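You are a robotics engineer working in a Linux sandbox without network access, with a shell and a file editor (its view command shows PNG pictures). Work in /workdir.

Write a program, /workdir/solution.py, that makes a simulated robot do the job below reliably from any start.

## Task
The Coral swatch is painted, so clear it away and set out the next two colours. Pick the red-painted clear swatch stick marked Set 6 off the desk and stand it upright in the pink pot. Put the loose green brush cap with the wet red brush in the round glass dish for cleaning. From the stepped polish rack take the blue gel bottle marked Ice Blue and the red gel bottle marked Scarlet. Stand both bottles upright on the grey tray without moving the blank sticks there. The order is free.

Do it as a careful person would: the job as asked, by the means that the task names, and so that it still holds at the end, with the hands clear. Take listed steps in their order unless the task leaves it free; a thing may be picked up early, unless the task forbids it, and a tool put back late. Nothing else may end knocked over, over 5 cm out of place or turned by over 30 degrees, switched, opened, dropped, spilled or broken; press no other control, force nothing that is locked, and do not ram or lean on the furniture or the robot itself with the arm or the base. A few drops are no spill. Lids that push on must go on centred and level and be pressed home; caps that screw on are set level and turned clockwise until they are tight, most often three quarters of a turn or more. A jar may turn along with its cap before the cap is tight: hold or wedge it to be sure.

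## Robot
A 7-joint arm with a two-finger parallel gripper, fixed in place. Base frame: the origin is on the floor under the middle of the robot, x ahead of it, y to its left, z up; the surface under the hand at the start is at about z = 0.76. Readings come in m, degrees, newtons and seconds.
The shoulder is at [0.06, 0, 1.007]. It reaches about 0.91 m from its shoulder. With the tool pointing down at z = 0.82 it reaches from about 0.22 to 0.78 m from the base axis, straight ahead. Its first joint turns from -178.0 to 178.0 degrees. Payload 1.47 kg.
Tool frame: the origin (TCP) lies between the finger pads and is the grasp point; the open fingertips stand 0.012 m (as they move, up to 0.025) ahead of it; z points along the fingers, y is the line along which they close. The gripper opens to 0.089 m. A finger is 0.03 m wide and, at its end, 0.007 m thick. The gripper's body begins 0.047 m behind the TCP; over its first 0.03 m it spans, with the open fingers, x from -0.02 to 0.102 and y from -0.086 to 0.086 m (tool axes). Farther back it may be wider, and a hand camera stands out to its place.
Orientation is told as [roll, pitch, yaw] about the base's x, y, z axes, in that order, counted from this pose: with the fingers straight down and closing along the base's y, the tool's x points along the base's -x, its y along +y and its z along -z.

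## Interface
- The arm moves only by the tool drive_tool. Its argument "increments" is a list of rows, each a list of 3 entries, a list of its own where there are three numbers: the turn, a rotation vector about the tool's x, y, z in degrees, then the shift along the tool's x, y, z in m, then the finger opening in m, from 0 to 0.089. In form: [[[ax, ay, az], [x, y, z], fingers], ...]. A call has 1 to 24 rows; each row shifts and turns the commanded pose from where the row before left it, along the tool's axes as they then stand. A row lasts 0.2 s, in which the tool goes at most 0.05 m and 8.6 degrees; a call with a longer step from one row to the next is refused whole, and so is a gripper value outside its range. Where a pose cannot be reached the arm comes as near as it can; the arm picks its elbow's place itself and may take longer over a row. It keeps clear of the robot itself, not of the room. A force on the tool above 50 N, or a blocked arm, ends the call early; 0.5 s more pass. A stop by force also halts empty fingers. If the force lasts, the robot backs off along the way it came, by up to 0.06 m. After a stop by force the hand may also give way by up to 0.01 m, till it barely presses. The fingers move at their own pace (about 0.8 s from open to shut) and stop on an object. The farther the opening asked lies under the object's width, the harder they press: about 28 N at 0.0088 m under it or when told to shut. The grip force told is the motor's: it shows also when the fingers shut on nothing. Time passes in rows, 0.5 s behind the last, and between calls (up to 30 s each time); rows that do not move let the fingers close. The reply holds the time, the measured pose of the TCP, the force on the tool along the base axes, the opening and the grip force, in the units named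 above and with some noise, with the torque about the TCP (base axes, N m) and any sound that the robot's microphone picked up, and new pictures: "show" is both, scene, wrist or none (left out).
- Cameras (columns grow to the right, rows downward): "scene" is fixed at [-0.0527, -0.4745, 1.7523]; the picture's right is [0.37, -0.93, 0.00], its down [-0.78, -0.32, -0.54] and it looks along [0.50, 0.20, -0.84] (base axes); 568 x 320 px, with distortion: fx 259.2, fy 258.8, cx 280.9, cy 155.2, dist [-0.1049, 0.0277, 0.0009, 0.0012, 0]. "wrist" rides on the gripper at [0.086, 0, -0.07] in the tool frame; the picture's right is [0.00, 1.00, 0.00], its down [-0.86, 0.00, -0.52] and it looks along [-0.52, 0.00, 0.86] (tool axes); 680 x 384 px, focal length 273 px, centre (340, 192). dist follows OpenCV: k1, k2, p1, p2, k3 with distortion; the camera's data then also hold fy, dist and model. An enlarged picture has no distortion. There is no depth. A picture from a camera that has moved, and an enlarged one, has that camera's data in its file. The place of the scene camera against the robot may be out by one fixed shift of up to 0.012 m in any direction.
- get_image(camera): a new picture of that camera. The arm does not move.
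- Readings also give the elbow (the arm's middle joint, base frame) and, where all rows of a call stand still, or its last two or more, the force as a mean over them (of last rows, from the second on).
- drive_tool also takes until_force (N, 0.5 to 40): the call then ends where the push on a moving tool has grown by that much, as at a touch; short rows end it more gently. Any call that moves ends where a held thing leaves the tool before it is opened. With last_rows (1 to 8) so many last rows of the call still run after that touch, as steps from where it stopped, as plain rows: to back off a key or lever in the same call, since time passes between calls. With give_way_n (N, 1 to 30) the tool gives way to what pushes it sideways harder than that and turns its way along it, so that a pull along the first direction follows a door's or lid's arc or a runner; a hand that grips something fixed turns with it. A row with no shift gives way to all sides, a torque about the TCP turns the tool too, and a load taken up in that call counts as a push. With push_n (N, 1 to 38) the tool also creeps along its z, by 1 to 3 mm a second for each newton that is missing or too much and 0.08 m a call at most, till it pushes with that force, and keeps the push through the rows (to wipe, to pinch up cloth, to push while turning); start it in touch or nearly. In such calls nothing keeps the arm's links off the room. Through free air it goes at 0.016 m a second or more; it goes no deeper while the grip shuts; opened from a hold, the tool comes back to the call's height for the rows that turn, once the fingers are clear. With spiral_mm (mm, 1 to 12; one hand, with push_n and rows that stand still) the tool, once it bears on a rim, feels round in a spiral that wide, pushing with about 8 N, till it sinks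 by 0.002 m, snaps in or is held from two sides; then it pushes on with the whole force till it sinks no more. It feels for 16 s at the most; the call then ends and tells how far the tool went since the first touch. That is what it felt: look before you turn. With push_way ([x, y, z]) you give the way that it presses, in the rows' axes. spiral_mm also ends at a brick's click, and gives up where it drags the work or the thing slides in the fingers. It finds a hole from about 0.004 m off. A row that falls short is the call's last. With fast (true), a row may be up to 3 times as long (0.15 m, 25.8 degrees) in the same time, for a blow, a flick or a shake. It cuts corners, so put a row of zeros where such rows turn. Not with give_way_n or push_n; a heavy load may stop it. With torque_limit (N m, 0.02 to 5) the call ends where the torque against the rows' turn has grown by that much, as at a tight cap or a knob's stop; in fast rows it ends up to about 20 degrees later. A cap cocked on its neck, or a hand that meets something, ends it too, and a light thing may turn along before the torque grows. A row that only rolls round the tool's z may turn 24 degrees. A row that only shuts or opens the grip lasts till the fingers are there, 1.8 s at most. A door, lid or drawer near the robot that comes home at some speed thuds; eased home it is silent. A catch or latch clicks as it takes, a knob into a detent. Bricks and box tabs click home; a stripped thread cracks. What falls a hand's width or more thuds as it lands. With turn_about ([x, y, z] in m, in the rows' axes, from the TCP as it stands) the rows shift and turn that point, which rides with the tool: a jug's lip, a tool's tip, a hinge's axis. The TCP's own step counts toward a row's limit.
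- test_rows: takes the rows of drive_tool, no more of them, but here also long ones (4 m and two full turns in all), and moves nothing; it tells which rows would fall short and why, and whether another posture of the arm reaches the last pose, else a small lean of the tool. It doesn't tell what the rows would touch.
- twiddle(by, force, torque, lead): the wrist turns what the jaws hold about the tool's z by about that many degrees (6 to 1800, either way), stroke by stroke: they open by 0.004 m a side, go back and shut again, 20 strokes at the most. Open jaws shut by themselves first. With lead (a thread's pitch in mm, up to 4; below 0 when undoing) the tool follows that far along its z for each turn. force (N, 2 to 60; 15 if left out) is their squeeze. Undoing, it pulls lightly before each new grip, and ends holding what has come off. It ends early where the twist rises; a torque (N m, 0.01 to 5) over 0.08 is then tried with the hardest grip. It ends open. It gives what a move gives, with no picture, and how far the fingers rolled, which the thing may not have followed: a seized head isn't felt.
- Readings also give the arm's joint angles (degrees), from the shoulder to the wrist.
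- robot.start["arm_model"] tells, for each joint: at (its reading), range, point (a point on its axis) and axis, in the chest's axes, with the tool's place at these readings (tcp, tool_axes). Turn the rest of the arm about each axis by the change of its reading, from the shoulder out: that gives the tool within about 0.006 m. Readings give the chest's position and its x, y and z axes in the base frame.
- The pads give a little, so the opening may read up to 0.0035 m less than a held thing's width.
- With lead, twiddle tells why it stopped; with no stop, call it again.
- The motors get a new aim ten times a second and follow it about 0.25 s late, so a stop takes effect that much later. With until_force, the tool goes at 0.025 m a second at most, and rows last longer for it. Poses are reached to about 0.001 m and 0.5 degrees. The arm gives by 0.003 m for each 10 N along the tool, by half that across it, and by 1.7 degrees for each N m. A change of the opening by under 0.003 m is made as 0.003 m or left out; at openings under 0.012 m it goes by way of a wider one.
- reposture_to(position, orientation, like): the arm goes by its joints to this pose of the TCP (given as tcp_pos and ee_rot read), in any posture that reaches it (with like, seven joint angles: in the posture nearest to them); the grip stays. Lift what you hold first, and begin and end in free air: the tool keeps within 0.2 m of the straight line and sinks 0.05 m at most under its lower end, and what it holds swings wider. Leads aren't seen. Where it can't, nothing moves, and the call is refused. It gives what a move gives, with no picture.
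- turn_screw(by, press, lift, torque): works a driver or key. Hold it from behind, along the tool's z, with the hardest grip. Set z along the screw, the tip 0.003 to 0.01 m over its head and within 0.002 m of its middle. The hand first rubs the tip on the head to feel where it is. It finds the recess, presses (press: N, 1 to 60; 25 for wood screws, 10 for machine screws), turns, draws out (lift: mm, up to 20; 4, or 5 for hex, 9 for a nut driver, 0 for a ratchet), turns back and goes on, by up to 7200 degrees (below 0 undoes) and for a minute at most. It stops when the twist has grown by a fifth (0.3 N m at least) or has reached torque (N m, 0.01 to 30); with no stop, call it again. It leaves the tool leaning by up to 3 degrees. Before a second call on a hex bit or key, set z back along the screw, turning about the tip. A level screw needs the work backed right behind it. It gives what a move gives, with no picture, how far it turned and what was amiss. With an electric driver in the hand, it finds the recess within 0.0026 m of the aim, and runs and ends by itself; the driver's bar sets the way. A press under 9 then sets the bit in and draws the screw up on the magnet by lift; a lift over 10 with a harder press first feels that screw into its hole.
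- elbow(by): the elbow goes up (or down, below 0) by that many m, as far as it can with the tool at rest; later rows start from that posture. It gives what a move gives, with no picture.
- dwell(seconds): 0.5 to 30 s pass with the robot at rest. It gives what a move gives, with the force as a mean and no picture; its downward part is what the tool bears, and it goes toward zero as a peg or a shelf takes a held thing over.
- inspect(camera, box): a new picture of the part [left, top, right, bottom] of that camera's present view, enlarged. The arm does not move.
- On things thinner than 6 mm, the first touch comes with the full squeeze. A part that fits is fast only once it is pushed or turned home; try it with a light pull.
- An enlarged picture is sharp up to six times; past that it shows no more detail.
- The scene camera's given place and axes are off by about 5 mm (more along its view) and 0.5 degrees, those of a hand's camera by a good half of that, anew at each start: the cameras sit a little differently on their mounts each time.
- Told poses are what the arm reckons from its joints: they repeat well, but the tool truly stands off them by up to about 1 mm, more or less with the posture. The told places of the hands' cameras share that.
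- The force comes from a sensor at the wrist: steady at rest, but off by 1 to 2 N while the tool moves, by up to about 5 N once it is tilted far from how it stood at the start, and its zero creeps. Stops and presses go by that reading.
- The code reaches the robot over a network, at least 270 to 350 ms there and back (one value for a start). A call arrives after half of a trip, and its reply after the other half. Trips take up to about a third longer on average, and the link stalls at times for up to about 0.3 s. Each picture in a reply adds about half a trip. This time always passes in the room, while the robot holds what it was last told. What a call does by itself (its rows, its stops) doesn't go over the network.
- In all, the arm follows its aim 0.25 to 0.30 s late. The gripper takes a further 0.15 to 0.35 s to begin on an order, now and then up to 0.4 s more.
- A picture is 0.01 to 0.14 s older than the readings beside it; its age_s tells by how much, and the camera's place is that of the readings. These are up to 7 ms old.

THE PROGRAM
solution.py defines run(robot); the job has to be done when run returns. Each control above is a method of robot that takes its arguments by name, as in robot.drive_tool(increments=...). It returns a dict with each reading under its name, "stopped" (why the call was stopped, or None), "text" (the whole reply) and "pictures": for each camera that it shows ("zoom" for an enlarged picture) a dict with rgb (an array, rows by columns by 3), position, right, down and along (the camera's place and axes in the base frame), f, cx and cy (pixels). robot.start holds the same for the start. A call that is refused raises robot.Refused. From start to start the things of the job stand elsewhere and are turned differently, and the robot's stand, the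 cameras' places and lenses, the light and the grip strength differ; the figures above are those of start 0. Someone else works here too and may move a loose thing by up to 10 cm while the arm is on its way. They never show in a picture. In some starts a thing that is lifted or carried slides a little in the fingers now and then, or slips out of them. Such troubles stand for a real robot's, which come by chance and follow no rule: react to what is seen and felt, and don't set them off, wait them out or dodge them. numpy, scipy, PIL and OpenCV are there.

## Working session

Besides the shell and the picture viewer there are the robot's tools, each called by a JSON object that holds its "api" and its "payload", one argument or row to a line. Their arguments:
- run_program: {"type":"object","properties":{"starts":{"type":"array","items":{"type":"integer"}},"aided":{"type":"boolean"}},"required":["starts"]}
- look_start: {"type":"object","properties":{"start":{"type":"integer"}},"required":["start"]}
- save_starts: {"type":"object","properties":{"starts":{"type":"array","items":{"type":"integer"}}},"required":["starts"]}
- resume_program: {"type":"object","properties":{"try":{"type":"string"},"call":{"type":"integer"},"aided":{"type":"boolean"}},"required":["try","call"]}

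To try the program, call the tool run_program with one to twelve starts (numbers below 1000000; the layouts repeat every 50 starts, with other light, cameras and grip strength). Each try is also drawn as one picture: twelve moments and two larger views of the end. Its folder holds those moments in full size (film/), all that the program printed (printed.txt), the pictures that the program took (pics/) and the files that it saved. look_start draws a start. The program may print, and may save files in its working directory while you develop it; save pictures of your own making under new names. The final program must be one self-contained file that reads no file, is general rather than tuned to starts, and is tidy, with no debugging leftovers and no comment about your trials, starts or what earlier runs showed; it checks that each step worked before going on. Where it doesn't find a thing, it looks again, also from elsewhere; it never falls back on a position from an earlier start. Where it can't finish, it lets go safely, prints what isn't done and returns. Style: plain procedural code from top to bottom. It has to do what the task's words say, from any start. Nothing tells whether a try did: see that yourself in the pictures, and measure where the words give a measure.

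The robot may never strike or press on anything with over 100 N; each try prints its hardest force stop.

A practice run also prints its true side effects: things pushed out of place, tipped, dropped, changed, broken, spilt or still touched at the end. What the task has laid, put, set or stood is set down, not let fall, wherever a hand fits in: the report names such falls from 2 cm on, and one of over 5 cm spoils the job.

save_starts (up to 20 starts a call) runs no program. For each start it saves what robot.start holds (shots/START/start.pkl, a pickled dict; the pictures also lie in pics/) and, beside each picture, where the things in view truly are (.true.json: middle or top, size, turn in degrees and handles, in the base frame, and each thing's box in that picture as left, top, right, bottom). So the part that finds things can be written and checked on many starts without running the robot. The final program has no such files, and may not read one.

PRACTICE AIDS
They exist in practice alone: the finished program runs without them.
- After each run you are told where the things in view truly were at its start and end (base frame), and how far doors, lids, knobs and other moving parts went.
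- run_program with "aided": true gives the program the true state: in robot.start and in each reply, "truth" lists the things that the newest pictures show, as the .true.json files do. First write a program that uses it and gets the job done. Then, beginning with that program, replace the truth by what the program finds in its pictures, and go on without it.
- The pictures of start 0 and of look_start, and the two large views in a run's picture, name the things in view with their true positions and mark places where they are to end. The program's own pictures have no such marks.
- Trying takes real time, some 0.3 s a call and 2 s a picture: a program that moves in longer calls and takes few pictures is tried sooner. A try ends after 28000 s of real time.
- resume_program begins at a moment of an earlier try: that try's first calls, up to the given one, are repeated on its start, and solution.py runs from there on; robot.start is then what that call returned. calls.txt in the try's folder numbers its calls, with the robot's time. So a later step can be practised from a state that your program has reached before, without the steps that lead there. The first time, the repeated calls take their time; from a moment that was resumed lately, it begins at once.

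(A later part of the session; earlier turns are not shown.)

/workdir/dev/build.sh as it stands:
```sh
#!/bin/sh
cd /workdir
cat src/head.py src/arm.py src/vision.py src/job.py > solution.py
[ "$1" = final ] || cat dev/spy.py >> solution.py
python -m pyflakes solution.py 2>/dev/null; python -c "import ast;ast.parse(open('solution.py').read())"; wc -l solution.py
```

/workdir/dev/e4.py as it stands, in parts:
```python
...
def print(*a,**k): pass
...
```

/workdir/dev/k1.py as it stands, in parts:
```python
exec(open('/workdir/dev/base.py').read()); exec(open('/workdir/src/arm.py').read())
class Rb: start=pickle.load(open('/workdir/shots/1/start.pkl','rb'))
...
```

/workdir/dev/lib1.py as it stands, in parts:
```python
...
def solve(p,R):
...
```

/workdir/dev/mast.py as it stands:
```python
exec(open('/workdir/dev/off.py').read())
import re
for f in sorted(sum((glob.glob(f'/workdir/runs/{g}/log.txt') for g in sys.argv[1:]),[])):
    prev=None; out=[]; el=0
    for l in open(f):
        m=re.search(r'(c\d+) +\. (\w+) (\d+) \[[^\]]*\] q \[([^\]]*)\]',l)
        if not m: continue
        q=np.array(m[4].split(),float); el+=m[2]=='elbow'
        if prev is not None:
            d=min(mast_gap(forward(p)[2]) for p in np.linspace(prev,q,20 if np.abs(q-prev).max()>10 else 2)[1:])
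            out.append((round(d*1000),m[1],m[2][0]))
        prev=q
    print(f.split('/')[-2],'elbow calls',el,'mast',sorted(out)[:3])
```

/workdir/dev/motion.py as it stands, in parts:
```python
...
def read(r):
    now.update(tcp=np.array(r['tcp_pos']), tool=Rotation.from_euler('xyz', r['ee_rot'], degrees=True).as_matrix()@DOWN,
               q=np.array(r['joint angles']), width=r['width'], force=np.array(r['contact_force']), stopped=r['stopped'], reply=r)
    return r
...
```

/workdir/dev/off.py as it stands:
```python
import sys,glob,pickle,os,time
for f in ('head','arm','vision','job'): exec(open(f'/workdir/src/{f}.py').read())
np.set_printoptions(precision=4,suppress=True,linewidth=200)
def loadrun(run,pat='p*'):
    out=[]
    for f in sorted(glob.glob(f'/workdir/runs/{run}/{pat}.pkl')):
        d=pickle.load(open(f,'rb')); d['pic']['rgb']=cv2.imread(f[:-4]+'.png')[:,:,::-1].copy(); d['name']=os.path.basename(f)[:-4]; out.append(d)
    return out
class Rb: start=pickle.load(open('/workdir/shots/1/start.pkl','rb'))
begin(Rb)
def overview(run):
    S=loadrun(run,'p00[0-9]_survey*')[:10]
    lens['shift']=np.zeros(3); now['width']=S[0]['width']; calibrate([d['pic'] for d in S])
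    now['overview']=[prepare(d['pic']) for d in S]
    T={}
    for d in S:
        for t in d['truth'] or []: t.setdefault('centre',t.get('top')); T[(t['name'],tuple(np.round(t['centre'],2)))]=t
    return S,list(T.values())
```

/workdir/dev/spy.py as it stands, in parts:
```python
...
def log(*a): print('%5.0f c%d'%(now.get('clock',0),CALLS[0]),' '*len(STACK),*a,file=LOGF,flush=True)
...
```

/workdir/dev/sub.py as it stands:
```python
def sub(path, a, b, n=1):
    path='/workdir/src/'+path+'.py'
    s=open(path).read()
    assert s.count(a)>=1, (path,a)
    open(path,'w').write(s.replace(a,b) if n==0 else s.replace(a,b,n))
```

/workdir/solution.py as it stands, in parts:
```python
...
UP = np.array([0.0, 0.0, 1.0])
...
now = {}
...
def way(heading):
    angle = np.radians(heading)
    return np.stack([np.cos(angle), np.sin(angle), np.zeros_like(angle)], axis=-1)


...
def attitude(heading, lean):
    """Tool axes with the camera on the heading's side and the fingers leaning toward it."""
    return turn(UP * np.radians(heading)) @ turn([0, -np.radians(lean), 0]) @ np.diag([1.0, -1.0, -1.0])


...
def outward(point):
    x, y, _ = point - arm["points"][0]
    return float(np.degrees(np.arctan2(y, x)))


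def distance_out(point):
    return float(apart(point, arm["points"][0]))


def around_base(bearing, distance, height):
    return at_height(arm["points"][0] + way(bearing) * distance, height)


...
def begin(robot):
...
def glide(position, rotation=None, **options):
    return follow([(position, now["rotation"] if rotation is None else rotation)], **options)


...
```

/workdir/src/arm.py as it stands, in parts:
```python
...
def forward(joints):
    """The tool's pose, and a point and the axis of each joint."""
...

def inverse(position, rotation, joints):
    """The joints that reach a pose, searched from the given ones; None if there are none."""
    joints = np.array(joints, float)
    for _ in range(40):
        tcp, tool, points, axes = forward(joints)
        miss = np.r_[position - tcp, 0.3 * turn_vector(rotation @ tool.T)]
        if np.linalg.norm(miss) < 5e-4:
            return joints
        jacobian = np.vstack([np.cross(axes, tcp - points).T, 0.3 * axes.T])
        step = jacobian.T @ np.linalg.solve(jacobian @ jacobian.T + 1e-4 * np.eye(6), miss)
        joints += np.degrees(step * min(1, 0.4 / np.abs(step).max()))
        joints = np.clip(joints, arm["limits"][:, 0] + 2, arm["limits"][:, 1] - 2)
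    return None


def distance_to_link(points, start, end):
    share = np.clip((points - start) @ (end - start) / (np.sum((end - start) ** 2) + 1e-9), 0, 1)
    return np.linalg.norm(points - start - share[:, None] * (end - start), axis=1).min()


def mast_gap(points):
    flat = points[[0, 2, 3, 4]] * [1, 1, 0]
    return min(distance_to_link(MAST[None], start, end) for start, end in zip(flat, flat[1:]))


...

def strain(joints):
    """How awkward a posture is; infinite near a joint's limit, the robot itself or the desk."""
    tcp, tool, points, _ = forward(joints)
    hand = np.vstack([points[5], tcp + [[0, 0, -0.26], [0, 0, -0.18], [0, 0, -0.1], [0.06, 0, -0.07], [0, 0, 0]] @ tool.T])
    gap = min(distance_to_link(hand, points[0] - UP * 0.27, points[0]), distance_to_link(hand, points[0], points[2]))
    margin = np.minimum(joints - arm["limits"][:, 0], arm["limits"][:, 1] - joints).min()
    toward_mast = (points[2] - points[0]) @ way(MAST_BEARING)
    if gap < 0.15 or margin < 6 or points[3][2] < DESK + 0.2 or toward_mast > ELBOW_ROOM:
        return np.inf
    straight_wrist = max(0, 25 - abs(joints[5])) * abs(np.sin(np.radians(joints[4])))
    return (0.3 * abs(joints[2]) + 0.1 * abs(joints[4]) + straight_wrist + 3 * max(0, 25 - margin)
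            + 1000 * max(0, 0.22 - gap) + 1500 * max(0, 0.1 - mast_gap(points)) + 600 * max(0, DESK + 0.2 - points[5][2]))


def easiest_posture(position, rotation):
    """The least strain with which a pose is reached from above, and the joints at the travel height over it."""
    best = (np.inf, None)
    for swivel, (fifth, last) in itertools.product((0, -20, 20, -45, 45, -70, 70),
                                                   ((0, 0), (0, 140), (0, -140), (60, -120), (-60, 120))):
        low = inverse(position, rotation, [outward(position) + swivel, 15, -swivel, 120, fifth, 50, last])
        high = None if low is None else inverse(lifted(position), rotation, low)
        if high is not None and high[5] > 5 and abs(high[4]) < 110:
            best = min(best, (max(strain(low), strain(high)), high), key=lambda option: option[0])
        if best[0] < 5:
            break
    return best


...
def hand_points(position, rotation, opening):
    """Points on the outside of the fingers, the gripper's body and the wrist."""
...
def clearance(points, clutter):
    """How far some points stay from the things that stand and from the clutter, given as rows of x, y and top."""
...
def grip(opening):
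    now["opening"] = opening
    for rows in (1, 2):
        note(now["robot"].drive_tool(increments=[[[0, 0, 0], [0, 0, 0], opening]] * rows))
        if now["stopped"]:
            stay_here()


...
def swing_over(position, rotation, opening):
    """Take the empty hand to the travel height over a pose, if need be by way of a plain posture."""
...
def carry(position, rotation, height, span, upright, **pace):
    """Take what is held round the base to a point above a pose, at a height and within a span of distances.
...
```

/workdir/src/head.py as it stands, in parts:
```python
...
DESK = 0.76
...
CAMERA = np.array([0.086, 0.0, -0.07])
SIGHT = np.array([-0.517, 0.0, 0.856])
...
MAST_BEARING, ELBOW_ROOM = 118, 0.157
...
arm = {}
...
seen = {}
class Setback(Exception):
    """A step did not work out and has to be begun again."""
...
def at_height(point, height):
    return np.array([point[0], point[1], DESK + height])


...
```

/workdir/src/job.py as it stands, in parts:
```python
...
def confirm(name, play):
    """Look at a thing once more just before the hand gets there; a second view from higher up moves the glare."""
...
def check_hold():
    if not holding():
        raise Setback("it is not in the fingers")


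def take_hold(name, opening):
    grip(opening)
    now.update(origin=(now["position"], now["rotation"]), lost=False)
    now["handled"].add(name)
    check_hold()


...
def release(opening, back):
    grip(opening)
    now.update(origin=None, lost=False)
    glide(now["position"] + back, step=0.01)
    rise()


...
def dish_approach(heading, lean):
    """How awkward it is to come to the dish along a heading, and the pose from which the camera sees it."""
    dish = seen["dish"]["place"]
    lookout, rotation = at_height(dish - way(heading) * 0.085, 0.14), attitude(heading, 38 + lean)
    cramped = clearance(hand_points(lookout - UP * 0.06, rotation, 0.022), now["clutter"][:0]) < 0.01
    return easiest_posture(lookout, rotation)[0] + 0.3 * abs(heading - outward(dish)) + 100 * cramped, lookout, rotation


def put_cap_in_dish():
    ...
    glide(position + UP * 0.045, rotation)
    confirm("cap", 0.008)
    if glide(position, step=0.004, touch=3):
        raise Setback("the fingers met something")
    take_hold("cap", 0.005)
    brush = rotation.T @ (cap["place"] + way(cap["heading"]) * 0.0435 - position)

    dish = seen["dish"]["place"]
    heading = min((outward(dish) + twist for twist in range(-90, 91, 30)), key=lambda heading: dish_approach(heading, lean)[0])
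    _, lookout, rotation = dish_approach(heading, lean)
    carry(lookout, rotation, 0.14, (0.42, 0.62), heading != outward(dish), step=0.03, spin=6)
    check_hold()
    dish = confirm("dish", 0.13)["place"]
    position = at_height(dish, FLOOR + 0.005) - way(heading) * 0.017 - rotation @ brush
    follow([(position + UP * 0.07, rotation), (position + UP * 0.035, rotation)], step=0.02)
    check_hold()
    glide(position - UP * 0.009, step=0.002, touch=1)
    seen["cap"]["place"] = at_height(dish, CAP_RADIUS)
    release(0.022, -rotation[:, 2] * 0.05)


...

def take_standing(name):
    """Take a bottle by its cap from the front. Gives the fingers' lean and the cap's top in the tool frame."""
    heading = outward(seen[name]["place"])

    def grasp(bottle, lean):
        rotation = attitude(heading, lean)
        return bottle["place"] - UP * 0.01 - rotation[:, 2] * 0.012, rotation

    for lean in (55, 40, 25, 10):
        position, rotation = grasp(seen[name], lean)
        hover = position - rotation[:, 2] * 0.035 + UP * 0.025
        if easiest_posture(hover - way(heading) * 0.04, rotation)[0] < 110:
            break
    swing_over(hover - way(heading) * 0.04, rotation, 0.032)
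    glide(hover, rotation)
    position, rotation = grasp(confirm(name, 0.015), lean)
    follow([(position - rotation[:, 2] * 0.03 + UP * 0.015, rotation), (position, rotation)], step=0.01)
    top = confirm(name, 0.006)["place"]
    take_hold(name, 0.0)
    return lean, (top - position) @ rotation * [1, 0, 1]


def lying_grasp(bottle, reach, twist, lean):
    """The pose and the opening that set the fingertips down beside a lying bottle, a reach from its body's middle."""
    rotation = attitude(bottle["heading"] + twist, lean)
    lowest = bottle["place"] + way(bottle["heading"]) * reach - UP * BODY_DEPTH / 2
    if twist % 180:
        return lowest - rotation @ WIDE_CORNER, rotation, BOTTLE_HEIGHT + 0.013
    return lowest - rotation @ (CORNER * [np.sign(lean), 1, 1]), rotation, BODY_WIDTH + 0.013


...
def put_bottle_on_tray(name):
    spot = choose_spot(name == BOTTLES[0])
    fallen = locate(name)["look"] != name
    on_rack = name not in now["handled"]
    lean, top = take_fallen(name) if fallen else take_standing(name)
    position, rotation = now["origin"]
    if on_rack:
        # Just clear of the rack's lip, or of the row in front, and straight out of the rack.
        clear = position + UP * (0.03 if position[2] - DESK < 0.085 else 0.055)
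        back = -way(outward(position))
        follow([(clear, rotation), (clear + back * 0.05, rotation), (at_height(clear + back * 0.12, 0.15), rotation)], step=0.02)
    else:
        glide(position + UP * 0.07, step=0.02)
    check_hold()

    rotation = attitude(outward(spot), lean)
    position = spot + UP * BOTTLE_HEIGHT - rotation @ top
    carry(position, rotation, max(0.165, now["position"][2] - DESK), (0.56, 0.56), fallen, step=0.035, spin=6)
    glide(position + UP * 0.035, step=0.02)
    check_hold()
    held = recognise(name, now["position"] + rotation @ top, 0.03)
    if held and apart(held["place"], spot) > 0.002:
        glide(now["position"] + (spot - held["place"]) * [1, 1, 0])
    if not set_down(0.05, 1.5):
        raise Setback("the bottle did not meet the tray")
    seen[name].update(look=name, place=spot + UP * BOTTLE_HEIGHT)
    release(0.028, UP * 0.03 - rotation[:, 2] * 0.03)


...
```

{"api": "resume_program", "payload": {
  "try": "037_start10",
  "call": 4,
  "aided": true
}}

```text
start 10: the program ran to its end; ended at 271 s after 160 calls; force stops 0; side effects: none; picture: runs/039_start10/film.png
truly, at the start (base frame, m): swatch stick middle [0.364, -0.278, 0.762], turned -86.0 degrees; brush pot middle [0.406, 0.204, 0.798], turned 160.0 degrees; gel polish bottle middle [0.84, 0.179, 0.785], turned -121.0 degrees; swatch tray top [0.58, -0.595, 0.763], turned -90.0 degrees; gel polish bottle middle [0.908, 0.138, 0.817], turned -106.0 degrees; brush cap middle [0.566, -0.336, 0.768], turned 16.0 degrees; glass dish middle [0.315, -0.556, 0.775], turned 14.0 degrees; marker cap middle [0.517, -0.112, 0.766], turned 17.0 degrees; marker pen middle [0.501, -0.061, 0.766], turned 17.0 degrees; gel polish bottle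 middle [0.541, -0.232, 0.78], turned 44.0 degrees; gel polish box lid middle [0.614, -0.058, 0.779], turned to -0.0 degrees (shut 0.0, open 150.0); gel polish box middle [0.616, -0.057, 0.769], turned -72.0 degrees; ten second key middle [0.751, -0.162, 0.851], slid to -0.0 (shut 0.0, open 0.002); thirty second key middle [0.766, -0.18, 0.855], slid to -0.0 (shut 0.0, open 0.002); low heat key middle [0.757, -0.222, 0.851], slid to -0.0 (shut 0.0, open 0.002); mixing cup middle [0.679, -0.039, 0.768], turned -90.0 degrees
truly, at the end (base frame, m): swatch stick middle [0.364, -0.278, 0.762], turned -86.0 degrees; brush pot middle [0.406, 0.204, 0.798], turned 160.0 degrees; gel polish bottle middle [0.84, 0.179, 0.785], turned -121.0 degrees; swatch tray top [0.58, -0.595, 0.763], turned -90.0 degrees; gel polish bottle middle [0.908, 0.138, 0.817], turned -106.0 degrees; brush cap middle [0.566, -0.336, 0.768], turned 16.0 degrees; glass dish middle [0.315, -0.556, 0.775], turned 14.0 degrees; gel polish bottle middle [0.541, -0.232, 0.78], turned 44.0 degrees; brush cap middle [0.646, -0.421, 0.794], turned -89.0 degrees; base coat bottle middle [0.646, -0.421, 0.78], turned -89.0 degrees; brush cap middle [0.673, -0.42, 0.794], turned 3.0 degrees; business card middle [0.667, -0.346, 0.76], turned -120.0 degrees; top coat bottle middle [0.673, -0.42, 0.78], turned 3.0 degrees; marker cap middle [0.517, -0.112, 0.766], turned 17.0 degrees; swatch stick middle [0.555, -0.597, 0.765], turned 86.0 degrees; swatch stick middle [0.582, -0.595, 0.765], turned 91.0 degrees
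truly, parts that move: gel polish box lid turns from 0 (shut) to 150 (open) degrees: -0 at the start, -0 to -0 on the way, -0 at the end; ten second key slides from 0 (shut) to 2 (open) mm: -0 at the start, -0 to -0 on the way, -0 at the end; thirty second key slides from 0 (shut) to 2 (open) mm: -0 at the start, -0 to -0 on the way, -0 at the end; low heat key slides from 0 (shut) to 2 (open) mm: -0 at the start, -0 to -0 on the way, -0 at the end; cleanser pump slides from 0 (shut) to 12 (open) mm: -0 at the start, -0 to -0 on the way, -0 at the end; sixty second key slides from 0 (shut) to 2 (open) mm: -0 at the start, -0 to -0 on the way, -0 at the end
low 3 145 20 [ 0.3928 -0.289   0.822 ]
low 3 145 40 [ 0.3339 -0.228   0.7928]
10 146 -31 r 0.56 z 0.93 [np.float64(0.5), np.float64(0.5)] [-34.  10.  -7. 146.   5. -31.  -4.]
3 130 -6 r 0.61 z 1.03 [np.float64(1.4), np.float64(1.4)] [-37.   3.  -4. 130.   4.  -6.  -3.]
3 115 -6 r 0.66 z 1.18 [np.float64(0.6), np.float64(0.6)] [-33.   3.  -9. 115.  -3.  -6.   3.]
low 15 135 -6 [ 0.4843 -0.3829  0.8645]
-10 150 -6 r 0.51 z 0.97 [np.float64(0.5), np.float64(0.5)] [-34. -10.  -8. 150.  -1.  -6.   1.]
low -3 150 10 [ 0.4021 -0.2999  0.8596]
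40 88 -2 r 0.79 z 0.97 [np.float64(1.5), np.float64(1.6)] [-34.  40.  -7.  88.   4.  -2.  -3.]
20 120 0 r 0.65 z 0.91 [np.float64(0.3), np.float64(0.3)] [-35.  20.  -6. 120.   5.  -0.  -4.]
8 140 -12 r 0.57 z 0.92 [np.float64(0.7), np.float64(0.7)] [-34.   8.  -7. 140.   5. -12.  -4.]
3 145 -20 r 0.56 z 0.96 [np.float64(0.5), np.float64(0.5)] [-34.   3.  -7. 145.   5. -20.  -4.]
0 137 3 r 0.56 z 0.96 [np.float64(0.9), np.float64(0.9)] [-33.   0.  -8. 137.   4.   3.  -3.]
3 145 -6 r 0.53 z 0.9 [np.float64(0.3), np.float64(0.3)] [-26.   3. -15. 145.   7.  -6.  -5.]
t 270.5 pics 0 cpu 1
```

```bash
cd /workdir && cat > dev/x7.py <<'E'
def _run(robot):
    begin(robot); now['opening']=0.005
    p0,R0=now['position'],now['rotation']
    def watch(tag):
        out=[]
        for wait in (0.5,3):
            robot.dwell(seconds=wait); rs=[robot.dwell(seconds=s) for s in (0.5,0.56)]
            out.append(round(1000*float(np.abs(np.array([r['tcp_pos'] for r in rs])-now['position']).max()),1))
        print(tag,out,rs[-1]['joint angles'],rs[-1]['contact_force'])
    def go(p,R):
        try: glide(p,R)
        except Setback as e: now.update(position=p,rotation=R); print(e)
    watch('here')
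    b=outward(p0)
    for tag,p,R in [('up3',p0+UP*0.03,R0),('back',p0,R0),('out2',p0+way(b)*0.02,R0),('in2',p0-way(b)*0.02,R0),('lean33',p0,attitude(b,33)),('lean43',p0,attitude(b,43)),('back',p0,R0),
                    ('b-55',around_base(-55,distance_out(p0),0.14),attitude(-55,38)),('b-45',around_base(-45,distance_out(p0),0.14),attitude(-45,38)),('b-30',around_base(-30,distance_out(p0),0.14),attitude(-30,38))]:
        go(p,R); watch(tag)
E
dev/build.sh; cat dev/x7.py >> solution.py
```

```text
1309 solution.py
```

{"api": "resume_program", "payload": {
  "try": "037_start10",
  "call": 111,
  "aided": true
}}

```text
start 10: the program ran to its end; ended at 333 s after 76 calls; force stops 0; side effects: gel/cap on the floor; picture: runs/040_start10/film.png
truly, at the start (base frame, m): swatch stick middle [0.364, -0.278, 0.762], turned -86.0 degrees; brush pot middle [0.406, 0.204, 0.798], turned 160.0 degrees; gel polish bottle middle [0.84, 0.179, 0.785], turned -121.0 degrees; swatch tray top [0.58, -0.595, 0.763], turned -90.0 degrees; gel polish bottle middle [0.908, 0.138, 0.817], turned -106.0 degrees; brush cap middle [0.566, -0.336, 0.768], turned 16.0 degrees; glass dish middle [0.315, -0.556, 0.775], turned 14.0 degrees; marker cap middle [0.517, -0.112, 0.766], turned 17.0 degrees; marker pen middle [0.501, -0.061, 0.766], turned 17.0 degrees; gel polish bottle middle [0.541, -0.232, 0.78], turned 44.0 degrees; gel polish box lid middle [0.614, -0.058, 0.779], turned to -0.0 degrees (shut 0.0, open 150.0); gel polish box middle [0.616, -0.057, 0.769], turned -72.0 degrees; ten second key middle [0.751, -0.162, 0.851], slid to -0.0 (shut 0.0, open 0.002); thirty second key middle [0.766, -0.18, 0.855], slid to -0.0 (shut 0.0, open 0.002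); low heat key middle [0.757, -0.222, 0.851], slid to -0.0 (shut 0.0, open 0.002); mixing cup middle [0.679, -0.039, 0.768], turned -90.0 degrees
truly, at the end (base frame, m): brush pot middle [0.406, 0.204, 0.798], turned 160.0 degrees; gel polish bottle middle [0.84, 0.179, 0.785], turned -121.0 degrees; swatch tray top [0.58, -0.595, 0.763], turned -90.0 degrees; gel polish bottle middle [0.908, 0.138, 0.817], turned -106.0 degrees; glass dish middle [0.315, -0.556, 0.775], turned 14.0 degrees; gel polish bottle middle [0.541, -0.232, 0.78], turned 44.0 degrees; marker cap middle [0.517, -0.112, 0.766], turned 17.0 degrees; gel polish box lid middle [0.614, -0.058, 0.779], turned to -0.0 degrees (shut 0.0, open 150.0); marker pen middle [0.501, -0.061, 0.766], turned 17.0 degrees; ten second key middle [0.751, -0.162, 0.851], slid to -0.0 (shut 0.0, open 0.002); gel polish box middle [0.616, -0.057, 0.769], turned -72.0 degrees; swatch stick middle [0.718, -0.143, 0.772], turned 19.0 degrees; swatch stick middle [0.732, -0.226, 0.772], turned 16.0 degrees; business card middle [0.667, -0.346, 0.76], turned -120.0 degrees; swatch stick middle [0.734, -0.182, 0.772], turned 10.0 degrees; swatch stick middle [0.738, -0.204, 0.772], turned 10.0 degrees
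truly, parts that move: gel polish box lid turns from 0 (shut) to 150 (open) degrees: -0 at the start, -0 to -0 on the way, -0 at the end; ten second key slides from 0 (shut) to 2 (open) mm: -0 at the start, -0 to -0 on the way, -0 at the end; thirty second key slides from 0 (shut) to 2 (open) mm: -0 at the start, -0 to -0 on the way, -0 at the end; low heat key slides from 0 (shut) to 2 (open) mm: -0 at the start, -0 to -0 on the way, -0 at the end; nail tip case lid turns from 0 (shut) to 115 (open) degrees: -0 at the start, -0 to -0 on the way, -0 at the end; sixty second key slides from 0 (shut) to 2 (open) mm: -0 at the start, -0 to -0 on the way, -0 at the end
here [5.5, 29.7] [-53.5, 3.9, -11.3, 144.4, 0.7, -5.9, -1.4] [4.7, -2.3, -2.6]
stopped in row 1: the arm was blocked; the commanded pose is now the measured one
up3 [111.5, 58.9] [-57.5, -1.5, -1.4, 143.5, -6.3, 0.0, 5.3] [-0.8, 0.1, 1.1]
stopped in row 1: the held thing left the tool; the commanded pose is now the measured one
back [58.8, 58.8] [-57.7, -0.3, -1.5, 143.8, -7.3, -1.4, 6.1] [-0.9, -0.1, 1.2]
the arm fell short
out2 [61.2, 61.2] [-57.6, 2.9, -1.3, 139.7, -6.4, -0.7, 5.5] [-0.8, 0.1, 1.3]
the arm fell short
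in2 [56.7, 56.7] [-57.9, -3.7, -1.6, 147.8, -8.4, -2.1, 7.0] [-0.8, 0.0, 1.3]
the arm fell short
lean33 [59.0, 59.0] [-55.7, -0.5, -2.6, 140.4, -3.4, 7.0, 2.9] [-0.6, 0.0, 1.1]
the arm fell short
lean43 [58.7, 58.7] [-53.0, 0.6, -5.3, 146.9, -1.2, -10.3, 0.6] [-0.6, 0.2, 1.3]
the arm fell short
back [58.5, 58.5] [-52.9, -0.3, -5.3, 143.5, -0.6, -0.8, 0.1] [-0.6, 0.1, 1.2]
the arm fell short
b-55 [51.8, 51.8] [-46.7, -0.3, -0.7, 143.7, 2.9, -1.0, -3.2] [-0.8, 0.0, 0.8]
the arm fell short
b-45 [48.2, 48.2] [-41.2, -0.5, 3.8, 143.9, 2.9, -1.0, -3.1] [-0.8, 0.1, 0.9]
the arm fell short
b-30 [58.7, 58.7] [-31.7, -0.8, 10.0, 144.2, 7.5, -1.2, -6.8] [-0.5, 0.0, 1.1]
t 333.1 pics 0 cpu 1
```

```bash
cd /workdir && cat > dev/x7.py <<'E'
def _run(robot):
    begin(robot); now['opening']=0.005
    def go(b,r,h,l):
        p,R=around_base(b,r,h),attitude(b,l)
        try: glide(p,R,step=0.03,spin=6)
        except Setback as e: print('  !',str(e)[:40])
    for b,r,h,l in [(-65,.46,.14,38),(-65,.49,.14,38),(-65,.58,.14,38),(-65,.55,.14,38),(-65,.51,.14,30),(-65,.50,.14,22),(-65,.545,.14,46),(-65,.56,.165,55),(-65,.57,.22,38),(-65,.55,.18,38),(-30,.526,.14,38),(-65,.526,.14,38)]:
        go(b,r,h,l); out=[]
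        for i in range(6):
            rd=robot.dwell(seconds=0.5+0.07*i); out.append(round(1000*float(np.abs(np.array(rd['tcp_pos'])-now['position']).max()),1))
            if out[-1]>4: break
        print(b,r,h,l,out,np.round(rd['joint angles']),rd['width'])
        go(b,.6,.14,10); robot.dwell(seconds=1)
E
dev/build.sh; cat dev/x7.py >> solution.py
```

```text
1309 solution.py
```

{"api": "resume_program", "payload": {
  "try": "037_start10",
  "call": 110,
  "aided": true
}}

```text
start 10: the program ran to its end; ended at 382 s after 108 calls; force stops 0; side effects: gel/cap is still touched; picture: runs/041_start10/film.png
truly, at the start (base frame, m): swatch stick middle [0.364, -0.278, 0.762], turned -86.0 degrees; brush pot middle [0.406, 0.204, 0.798], turned 160.0 degrees; gel polish bottle middle [0.84, 0.179, 0.785], turned -121.0 degrees; swatch tray top [0.58, -0.595, 0.763], turned -90.0 degrees; gel polish bottle middle [0.908, 0.138, 0.817], turned -106.0 degrees; brush cap middle [0.566, -0.336, 0.768], turned 16.0 degrees; glass dish middle [0.315, -0.556, 0.775], turned 14.0 degrees; marker cap middle [0.517, -0.112, 0.766], turned 17.0 degrees; marker pen middle [0.501, -0.061, 0.766], turned 17.0 degrees; gel polish bottle middle [0.541, -0.232, 0.78], turned 44.0 degrees; gel polish box lid middle [0.614, -0.058, 0.779], turned to -0.0 degrees (shut 0.0, open 150.0); gel polish box middle [0.616, -0.057, 0.769], turned -72.0 degrees; ten second key middle [0.751, -0.162, 0.851], slid to -0.0 (shut 0.0, open 0.002); thirty second key middle [0.766, -0.18, 0.855], slid to -0.0 (shut 0.0, open 0.002); low heat key middle [0.757, -0.222, 0.851], slid to -0.0 (shut 0.0, open 0.002); mixing cup middle [0.679, -0.039, 0.768], turned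 -90.0 degrees
truly, at the end (base frame, m): brush pot middle [0.406, 0.204, 0.798], turned 160.0 degrees; gel polish bottle middle [0.84, 0.179, 0.785], turned -121.0 degrees; swatch tray top [0.58, -0.595, 0.763], turned -90.0 degrees; gel polish bottle middle [0.908, 0.138, 0.817], turned -106.0 degrees; brush cap middle [0.306, -0.53, 0.876], turned 25.0 degrees; glass dish middle [0.315, -0.556, 0.775], turned 14.0 degrees; swatch stick middle [0.555, -0.597, 0.765], turned 86.0 degrees; swatch tray middle [0.58, -0.595, 0.764], turned -90.0 degrees; lint-free wipe middle [0.535, -0.752, 0.761], its own corners [[0.497, -0.726, 0.761], [0.511, -0.785, 0.761], [0.572, -0.779, 0.761], [0.558, -0.72, 0.761]], 100% lying open; brush cap middle [0.646, -0.421, 0.794], turned -89.0 degrees; base coat bottle middle [0.646, -0.421, 0.78], turned -89.0 degrees; lint-free wipe middle [0.519, -0.839, 0.761], its own corners [[0.492, -0.801, 0.761], [0.486, -0.861, 0.762], [0.544, -0.876, 0.761], [0.551, -0.816, 0.762]], 100% lying open; brush cap middle [0.673, -0.42, 0.794], turned 3.0 degrees; top coat bottle middle [0.673, -0.42, 0.78], turned 3.0 degrees; gel polish bottle middle [0.541, -0.232, 0.78], turned 44.0 degrees; business card middle [0.667, -0.346, 0.76], turned -120.0 degrees
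truly, parts that move: gel polish box lid turns from 0 (shut) to 150 (open) degrees: -0 at the start, -0 to -0 on the way, -0 at the end; ten second key slides from 0 (shut) to 2 (open) mm: -0 at the start, -0 to -0 on the way, -0 at the end; thirty second key slides from 0 (shut) to 2 (open) mm: -0 at the start, -0 to -0 on the way, -0 at the end; low heat key slides from 0 (shut) to 2 (open) mm: -0 at the start, -0 to -0 on the way, -0 at the end; nail tip case lid turns from 0 (shut) to 115 (open) degrees: -0 at the start, -0 to -0 on the way, -0 at the end; sixty second key slides from 0 (shut) to 2 (open) mm: -0 at the start, -0 to -0 on the way, -0 at the end
-65 0.46 0.14 38 [0.4, 0.4, 0.4, 0.4, 0.4, 0.4] [-57.  -7. -19. 152. -60.  -6.  50.] 0.0152
-65 0.49 0.14 38 [0.8, 0.8, 0.8, 0.8, 0.8, 0.8] [-32.  -2. -42. 148. -53.  -6.  44.] 0.0152
-65 0.58 0.14 38 [0.7, 0.7, 0.7, 0.7, 0.7, 0.7] [-35.  14. -24. 130.  46.   0. -38.] 0.0152
-65 0.55 0.14 38 [0.4, 0.4, 0.4, 0.4, 0.4, 0.4] [-33.   8. -26. 136.  44.  -2. -37.] 0.0152
-65 0.51 0.14 30 [0.4, 0.4, 0.4, 0.4, 0.4, 0.4] [-11.  -0. -54. 142.  -3.   8.   2.] 0.0152
-65 0.5 0.14 22 [1.4, 1.4, 1.4, 1.4, 1.4, 1.4] [ -4.  -1. -62. 138.  -3.  21.   2.] 0.0152
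-65 0.545 0.14 46 [0.8, 0.8, 0.8, 0.8, 0.8, 0.8] [-81.   9.  19. 145.  12. -20. -12.] 0.0152
-65 0.56 0.165 55 [0.9, 0.9, 0.9, 0.9, 0.9, 0.9] [-95.  12.  34. 145.  14. -31. -16.] 0.0152
-65 0.57 0.22 38 [0.8, 0.8, 0.8, 0.8, 0.8, 0.8] [-23.   0. -42. 132.   1.  10.  -1.] 0.0152
-65 0.55 0.18 38 [0.9, 0.9, 0.9, 0.9, 0.9, 0.9] [-21.   2. -43. 138.   4.   2.  -3.] 0.0152
-30 0.526 0.14 38 [1.2, 1.3, 1.3, 1.3, 1.3, 1.3] [ -7.   3. -19. 144.  21.  -5. -17.] 0.0152
-65 0.526 0.14 38 [0.6, 1.1, 1.1, 1.1, 1.1, 1.1] [-40.   4. -20. 143.  32.  -5. -27.] 0.0152
t 381.4 pics 0 cpu 1
```

```bash
cd /workdir && cat > /tmp/t.py <<'E'
exec(open('/workdir/dev/off.py').read())
import re
def sig(q):
    tcp,tool,P,A=forward(np.array(q,float))
    return np.linalg.svd(np.vstack([np.cross(A,tcp-P).T,0.3*A.T]))[1][-1]
for t,qs in (('unstable',[(-58,3,-6,145,5,-6,-4),(-62,3,-9,144,7,-6,-6)]),('stable',[(-37,3,-4,130,4,-6,-3),(-26,3,-15,145,7,-6,-5),(-33,0,-8,137,4,3,-3),(-34,-10,-8,150,-1,-6,1),(-34,8,-7,140,5,-12,-4),(-7,3,-19,144,21,-5,-17),(-52.9,-0.3,-5.3,143.5,-0.6,-0.8,0.1),(-53,0.6,-5.3,146.9,-1.2,-10.3,0.6),(13,56,0,85,3,-17,-3),(12,10,2,145,2,-30,-2),(-59,26,-3,125,7,-9,-3),(-34,40,-7,88,4,-2,-3),(-33,3,-9,115,-3,-6,3)])):
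    print(t,[round(sig(q)*1000,1) for q in qs])
out=[]
for f in sorted(glob.glob('/workdir/runs/0[23][0-9]_*/log.txt')):
    if '/038' in f or '/039' in f: continue
    for l in open(f):
        m=re.search(r'(c\d+) +\. (\w+) (\d+) \[([^\]]*)\] q \[([^\]]*)\] F \[([^\]]*)\] w ([\d.]+)',l)
        if m:
            q=np.array(m[5].split(),float); s=sig(q)*1000
            if s<9: out.append((round(s,1),f.split('/')[-2],m[1],m[2],q.astype(int).tolist(),m[6],m[7]))
print(len(out))
for o in sorted(out)[:28]: print(*o)
E
python /tmp/t.py
```

```text
unstable [np.float64(7.7), np.float64(7.7)]
stable [np.float64(8.9), np.float64(7.6), np.float64(25.6), np.float64(23.0), np.float64(19.5), np.float64(8.4), np.float64(16.3), np.float64(5.5), np.float64(76.7), np.float64(49.8), np.float64(52.8), np.float64(70.4), np.float64(10.1)]
11
1.6 037_start113 c113 drive [-50, 0, -21, 148, -2, -7, 2] -0.4, 0.3, -1.2 0.0152
1.6 037_start113 c114 drive [-49, 0, -21, 148, -2, -7, 2] -0.1, 0.1, -0.9 0.0152
3.3 032_start63 c119 drive [-49, 1, -24, 148, -14, -7, 12] -0.6, 0.7, 2.0 0.0152
3.8 027_start53 c150 drive [-37, -1, -21, 150, -22, -7, 18] 0.8, -0.8, -0.3 0.0152
3.9 027_start58 c144 drive [-37, 1, -23, 147, -21, -7, 18] 0.0, -0.2, -0.6 0.0153
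7.7 027_start53 c112 drive [-39, -2, -21, 149, -35, -6, 29] 0.4, 0.5, -0.4 0.0152
7.7 032_start55 c135 drive [-61, 3, -9, 145, 6, -6, -5] 0.8, 0.5, 1.5 0.0152
7.7 032_start55 c137 dwell [-62, 3, -9, 144, 7, -6, -6] -2.7, -1.0, 0.4 0.0152
7.7 037_start10 c111 drive [-57, 3, -7, 145, 4, -6, -3] 0.3, 0.8, 1.1 0.0152
7.7 037_start10 c112 drive [-58, 3, -6, 145, 5, -6, -4] 2.8, 0.6, 1.3 0.0152
8.4 031_start115 c172 drive [1, 34, 22, 89, 97, -16, -101] -0.6, -0.3, 0.6 0.0118
```

```bash
cd /workdir && python - <<'E'
import sys; sys.path.insert(0,'dev')
from sub import sub
sub('arm','''def inverse(position, rotation, joints):''','''def jacobian(tcp, points, axes):
    return np.vstack([np.cross(axes, tcp - points).T, 0.3 * axes.T])


def inverse(position, rotation, joints):''')
sub('arm','''        jacobian = np.vstack([np.cross(axes, tcp - points).T, 0.3 * axes.T])
        step = jacobian.T @ np.linalg.solve(jacobian @ jacobian.T + 1e-4 * np.eye(6), miss)
''','''        rates = jacobian(tcp, points, axes)
        step = rates.T @ np.linalg.solve(rates @ rates.T + 1e-4 * np.eye(6), miss)
''')
s=open('src/arm.py').read()
i=s.index('def strain('); j=s.index('def easiest_posture')
s=s[:i]+'''def strain(joints):
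    """How awkward a posture is; infinite near a joint's limit, the robot itself or the desk."""
    tcp, tool, points, axes = forward(joints)
    hand = np.array([[0, 0, -0.26], [0, 0, -0.18], [0, 0, -0.1], [0.06, 0, -0.07], [0, 0, 0]])
    hand = np.vstack([points[5], tcp + hand @ tool.T])
    gap = min(distance_to_link(hand, points[0] - UP * 0.27, points[0]), distance_to_link(hand, points[0], points[2]))
    margin = np.minimum(joints - arm["limits"][:, 0], arm["limits"][:, 1] - joints).min()
    toward_mast = (points[2] - points[0]) @ way(MAST_BEARING)
    if gap < 0.15 or margin < 6 or points[3][2] < DESK + 0.2 or toward_mast > ELBOW_ROOM:
        return np.inf
    agility = np.linalg.svd(jacobian(tcp, points, axes), compute_uv=False)[-1]
    wants = ((3, 25, margin), (1000, 0.22, gap), (1500, 0.1, mast_gap(points)), (600, 0.2, points[5][2] - DESK),
             (2500, 0.025, agility), (abs(np.sin(np.radians(joints[4]))), 25, abs(joints[5])))
    return 0.3 * abs(joints[2]) + 0.1 * abs(joints[4]) + sum(cost * max(0, want - has) for cost, want, has in wants)


'''+s[j:]
open('src/arm.py','w').write(s)
sub('arm','''if high is not None and high[5] > 5 and abs(high[4]) < 110:''','''if high is not None and abs(high[4]) < (110 if high[5] > 5 else 20):''')
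sub('job','''    lookout, rotation = at_height(dish - way(heading) * 0.085, 0.14), attitude(heading, 38 + lean)
    cramped = clearance(hand_points(lookout - UP * 0.06, rotation, 0.022), now["clutter"][:0]) < 0.01
    return easiest_posture(lookout, rotation)[0] + 0.3 * abs(heading - outward(dish)) + 100 * cramped, lookout, rotation
''','''    position, rotation = at_height(dish - way(heading) * 0.055, 0.1), attitude(heading, 38 + lean)
    cramped = clearance(hand_points(position - UP * 0.02, rotation, 0.022), now["clutter"][:0]) < 0.01
    return easiest_posture(position, rotation)[0] + 0.3 * abs(heading - outward(dish)) + 100 * cramped
''')
sub('job','''"""How awkward it is to come to the dish along a heading, and the pose from which the camera sees it."""''','''"""How awkward it is to come to the dish along a heading."""''')
sub('job','''key=lambda heading: dish_approach(heading, lean)[0])
    _, lookout, rotation = dish_approach(heading, lean)
    carry(lookout, rotation, 0.14, (0.42, 0.62), heading != outward(dish), step=0.03, spin=6)
    check_hold()
    dish = confirm("dish", 0.13)["place"]
''','''key=partial(dish_approach, lean=lean))
    carry(dish - way(heading) * 0.06, attitude(heading, 18), 0.14, (0.42, 0.62), True, step=0.03, spin=6)
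    check_hold()
    dish = confirm("dish", 0.13)["place"]
    rotation = attitude(heading, 38 + lean)
''')
s=open('src/job.py').read()
i=s.index('def take_standing('); j=s.index('def lying_grasp')
s=s[:i]+'''def take_standing(name):
    """Take a bottle by its cap from the front. Gives the fingers' lean and the cap's top in the tool frame."""
    heading, top = outward(seen[name]["place"]), seen[name]["place"]
    for lean in (55, 40, 25, 10):
        rotation = attitude(heading, lean)
        hover = top - rotation[:, 2] * 0.047 + UP * 0.015
        if easiest_posture(hover - way(heading) * 0.04, rotation)[0] < 110:
            break
    swing_over(hover - way(heading) * 0.04, rotation, 0.026)
    glide(hover, rotation)
    top = confirm(name, 0.015)["place"]

    # Where a neighbour is in the way, only the thin ends of the fingers go beside the cap.
    for short, opening in ((0.012, 0.026), (0.017, 0.022), (0.021, 0.019)):
        position = top - UP * 0.01 - rotation[:, 2] * short
        glide(position - rotation[:, 2] * 0.025 + UP * 0.015, step=0.01)
        if opening != now["opening"]:
            grip(opening)
        if not glide(position, step=0.005, touch=4):
            break
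    else:
        raise Setback("the fingers met something")
    top = confirm(name, 0.006)["place"]
    take_hold(name, 0.0)
    return lean, (top - position) @ rotation * [1, 0, 1]


'''+s[j:]
open('src/job.py','w').write(s)
sub('job','release(0.028, UP * 0.03 - rotation[:, 2] * 0.03)','release(0.026, UP * 0.03 - rotation[:, 2] * 0.03)')
E
cat > /tmp/t.py <<'E'
exec(open('/workdir/dev/off.py').read())
for top in ([.84,.179,.83],[.908,.138,.862],[.84,.129,.83],[.908,.088,.862],[.72,.15,.845],[.6,.1,.824],[.5,0,.824],[.53,-.6,.824]):
    top=np.array(top); h=outward(top)
    for lean in (55,40):
        R=attitude(h,lean); s,q=easiest_posture(top-R[:,2]*.047+UP*.015-way(h)*.04,R); print(top,lean,round(s,1),q if q is None else q.round())
    R=attitude(h,55); s,q=easiest_posture(at_height(top,.085)-R@(CAMERA+SIGHT*.27),R); print('   look',round(s,1),q if q is None else q.round())
for r in (.3,.33,.36,.4,.45,.5,.55,.6,.65,.7):
  for b in (-55,-70):
    seen['dish']=dict(look='dish',place=around_base(b,r,.031)); now['clutter']=np.zeros((0,3))
    t=min(range(-90,91,30),key=lambda t:dish_approach(b+t,0)); s,q=easiest_posture(at_height(seen['dish']['place']-way(b+t)*.06,.14),attitude(b+t,18))
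    print(r,b,t,round(dish_approach(b+t,0)),'lookout',round(s,1),q if q is None else q.round())
E
python /tmp/t.py
```

```text
[0.84  0.179 0.83 ] 55 5.3 [ 13.  27.   0. 108.   0. -10.  -0.]
[0.84  0.179 0.83 ] 40 0.0 [13. 28.  0. 95.  0. 17. -0.]
   look 0.0 [ 13.  23.   0. 114.   0. -12.  -0.]
[0.908 0.138 0.862] 55 0.0 [ 9. 37.  0. 91.  0. -3. -0.]
[0.908 0.138 0.862] 40 0.0 [ 9. 40.  0. 75.  0. 25. -0.]
   look 0.0 [ 9. 33.  0. 98.  0. -6. -0.]
[0.84  0.129 0.83 ] 55 5.3 [  9.  25.   0. 111.   0. -11.  -0.]
[0.84  0.129 0.83 ] 40 0.0 [ 9. 26.  0. 98.  0. 16. -0.]
   look 0.0 [  9.  21.   0. 116.   0. -13.  -0.]
[0.908 0.088 0.862] 55 0.0 [ 6. 36.  0. 93.  0. -4. -0.]
[0.908 0.088 0.862] 40 0.0 [ 6. 39.  0. 78.  0. 24. -0.]
   look 0.0 [  6.  31.   0. 100.   0.  -7.  -0.]
[0.72  0.15  0.845] 55 0.0 [ 13.   7.   0. 137.  -0. -19.   0.]
[0.72  0.15  0.845] 40 0.0 [ 13.   6.   0. 126.   0.   8.  -0.]
   look 0.0 [ 13.   3.  -0. 142.  -0. -20.   0.]
[0.6   0.1   0.824] 55 26.4 [ 11. -15.  -0. 162.  -0. -22.   0.]
[0.6   0.1   0.824] 40 10.3 [ 11. -18.  -0. 152.  -0.   6.   0.]
   look 42.4 [ 11. -21.  -0. 166.   0. -21.  -0.]
[0.5   0.    0.824] 55 inf None
[0.5   0.    0.824] 40 63.7 [ 26. -51. -33. 166. -55.  27.  38.]
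   look inf None
[ 0.53  -0.6    0.824] 55 8.9 [-52.  20.   0. 118.   0. -13.  -0.]
[ 0.53  -0.6    0.824] 40 0.0 [-52.  21.   0. 106.   0.  13.  -0.]
   look 0.0 [-52.  17.   0. 123.   0. -15.  -0.]
0.3 -55 90 32 lookout 3.9 [ -70.  -28.   -7.  141.   14.   74. -116.]
0.3 -70 90 32 lookout 3.9 [ -85.  -28.   -7.  141.   14.   74. -116.]
0.33 -55 90 32 lookout 3.3 [ -71.  -22.   -5.  137.   16.   72. -116.]
0.33 -70 90 32 lookout 3.3 [ -86.  -22.   -5.  137.   16.   72. -116.]
0.36 -55 -60 25 lookout 6.8 [-22. -31. -11. 145. -26.  66.  94.]
0.36 -70 -60 25 lookout 4.7 [-58. -31.   7. 145. -16.  62.  85.]
0.4 -55 -60 25 lookout 3.6 [-42. -23.   4. 139. -18.  60.  85.]
0.4 -70 -60 25 lookout 3.6 [-57. -23.   4. 139. -18.  60.  85.]
0.45 -55 30 20 lookout 2.8 [-62. -24.  -2. 143.  14.  48. -47.]
0.45 -70 30 20 lookout 2.8 [-77. -24.  -2. 143.  14.  48. -47.]
0.5 -55 0 21 lookout 0.0 [-55. -18.  -0. 139.   0.  41.  -0.]
0.5 -70 0 21 lookout 0.0 [-70. -18.  -0. 139.   0.  41.  -0.]
0.55 -55 0 8 lookout 0.0 [-55.  -8.  -0. 130.   0.  40.  -0.]
0.55 -70 0 8 lookout 0.0 [-70.  -8.  -0. 130.   0.  40.  -0.]
0.6 -55 0 0 lookout 0.0 [-55.   1.  -0. 120.   0.  41.  -0.]
0.6 -70 0 0 lookout 0.0 [-70.   1.  -0. 120.   0.  41.  -0.]
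0.65 -55 0 0 lookout 0.0 [-55.  10.  -0. 108.   0.  44.  -0.]
0.65 -70 0 0 lookout 0.0 [-70.  10.  -0. 108.   0.  44.  -0.]
0.7 -55 0 0 lookout 0.0 [-55.  20.   0.  95.   0.  47.  -0.]
0.7 -70 0 0 lookout 0.0 [-70.  20.   0.  95.   0.  47.  -0.]
```

```bash
cd /workdir && dev/build.sh && cat >> dev/mast.py <<'E'
def sig(q):
    tcp,tool,P,A=forward(np.array(q,float)); return np.linalg.svd(jacobian(tcp,P,A))[1][-1]
for f in sorted(sum((glob.glob(f'/workdir/runs/{g}/log.txt') for g in sys.argv[1:]),[])):
    Q=[(m[1],np.array(m[2].split(),float)) for m in re.finditer(r'(c\d+) +\. \w+ \d+ \[[^\]]*\] q \[([^\]]*)\]',open(f).read())]
    print(f.split('/')[-2],'sigma',sorted((round(sig(q)*1000),c) for c,q in Q)[:3],'dwells',open(f).read().count('. dwell'))
E
```

```text
1320 solution.py
```

{"api": "run_program", "payload": {
  "starts": [65],
  "aided": true
}}

```text
start 65: the program ran to its end; ended at 543 s after 347 calls; force stops 0; side effects: none; picture: runs/042_start65/film.png
truly, at the start (base frame, m): swatch stick middle [0.328, -0.374, 0.762], turned 165.0 degrees; brush pot middle [0.425, 0.072, 0.798], turned -124.0 degrees; gel polish bottle middle [0.84, 0.179, 0.785], turned -121.0 degrees; swatch tray top [0.58, -0.595, 0.763], turned -90.0 degrees; brush cap middle [0.566, -0.336, 0.768], turned 16.0 degrees; glass dish middle [0.249, -0.272, 0.775], turned -96.0 degrees; gel polish bottle middle [0.587, -0.264, 0.78], turned 54.0 degrees
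truly, at the end (base frame, m): brush pot middle [0.425, 0.072, 0.798], turned -124.0 degrees; gel polish bottle middle [0.529, -0.634, 0.783], turned 172.0 degrees; swatch tray top [0.58, -0.595, 0.763], turned -90.0 degrees; gel polish bottle middle [0.527, -0.554, 0.783], turned -165.0 degrees; brush cap middle [0.246, -0.275, 0.783], turned -55.0 degrees; glass dish middle [0.248, -0.272, 0.775], turned -96.0 degrees; brush cap middle [0.527, -0.554, 0.797], turned -165.0 degrees; brush cap middle [0.529, -0.634, 0.797], turned 172.0 degrees; swatch stick middle [0.555, -0.597, 0.765], turned 86.0 degrees; swatch stick middle [0.582, -0.595, 0.765], turned 91.0 degrees; swatch tray middle [0.58, -0.595, 0.764], turned -90.0 degrees; swatch stick middle [0.609, -0.597, 0.765], turned 88.0 degrees; swatch stick middle [0.636, -0.595, 0.765], turned 93.0 degrees; brush cap middle [0.646, -0.421, 0.794], turned -89.0 degrees; brush cap middle [0.673, -0.42, 0.794], turned 3.0 degrees; cleanser pump middle [0.799, -0.58, 0.888], slid to -0.0 (shut 0.0, open 0.012)
truly, parts that move: gel polish box lid turns from 0 (shut) to 150 (open) degrees: -0 at the start, -0 to -0 on the way, -0 at the end; nail tip case lid turns from 0 (shut) to 115 (open) degrees: -0 at the start, -0 to -0 on the way, -0 at the end; ten second key slides from 0 (shut) to 2 (open) mm: -0 at the start, -0 to -0 on the way, -0 at the end; thirty second key slides from 0 (shut) to 2 (open) mm: -0 at the start, -0 to -0 on the way, -0 at the end; sixty second key slides from 0 (shut) to 2 (open) mm: -0 at the start, -0 to -0 on the way, -0 at the end; low heat key slides from 0 (shut) to 2 (open) mm: -0 at the start, -0 to -0 on the way, -0 at the end; cleanser pump slides from 0 (shut) to 12 (open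) mm: -0 at the start, -0 to -0 on the way, -0 at the end
Setback with the swatch stick: the stick is not in the fingers as it was taken.
Done: swatch stick upright in the pink pot.
Done: brush cap in the glass dish.
Done: Ice Blue bottle on the tray.
Done: Scarlet bottle on the tray.
t 543.2 pics 91 cpu 45
```

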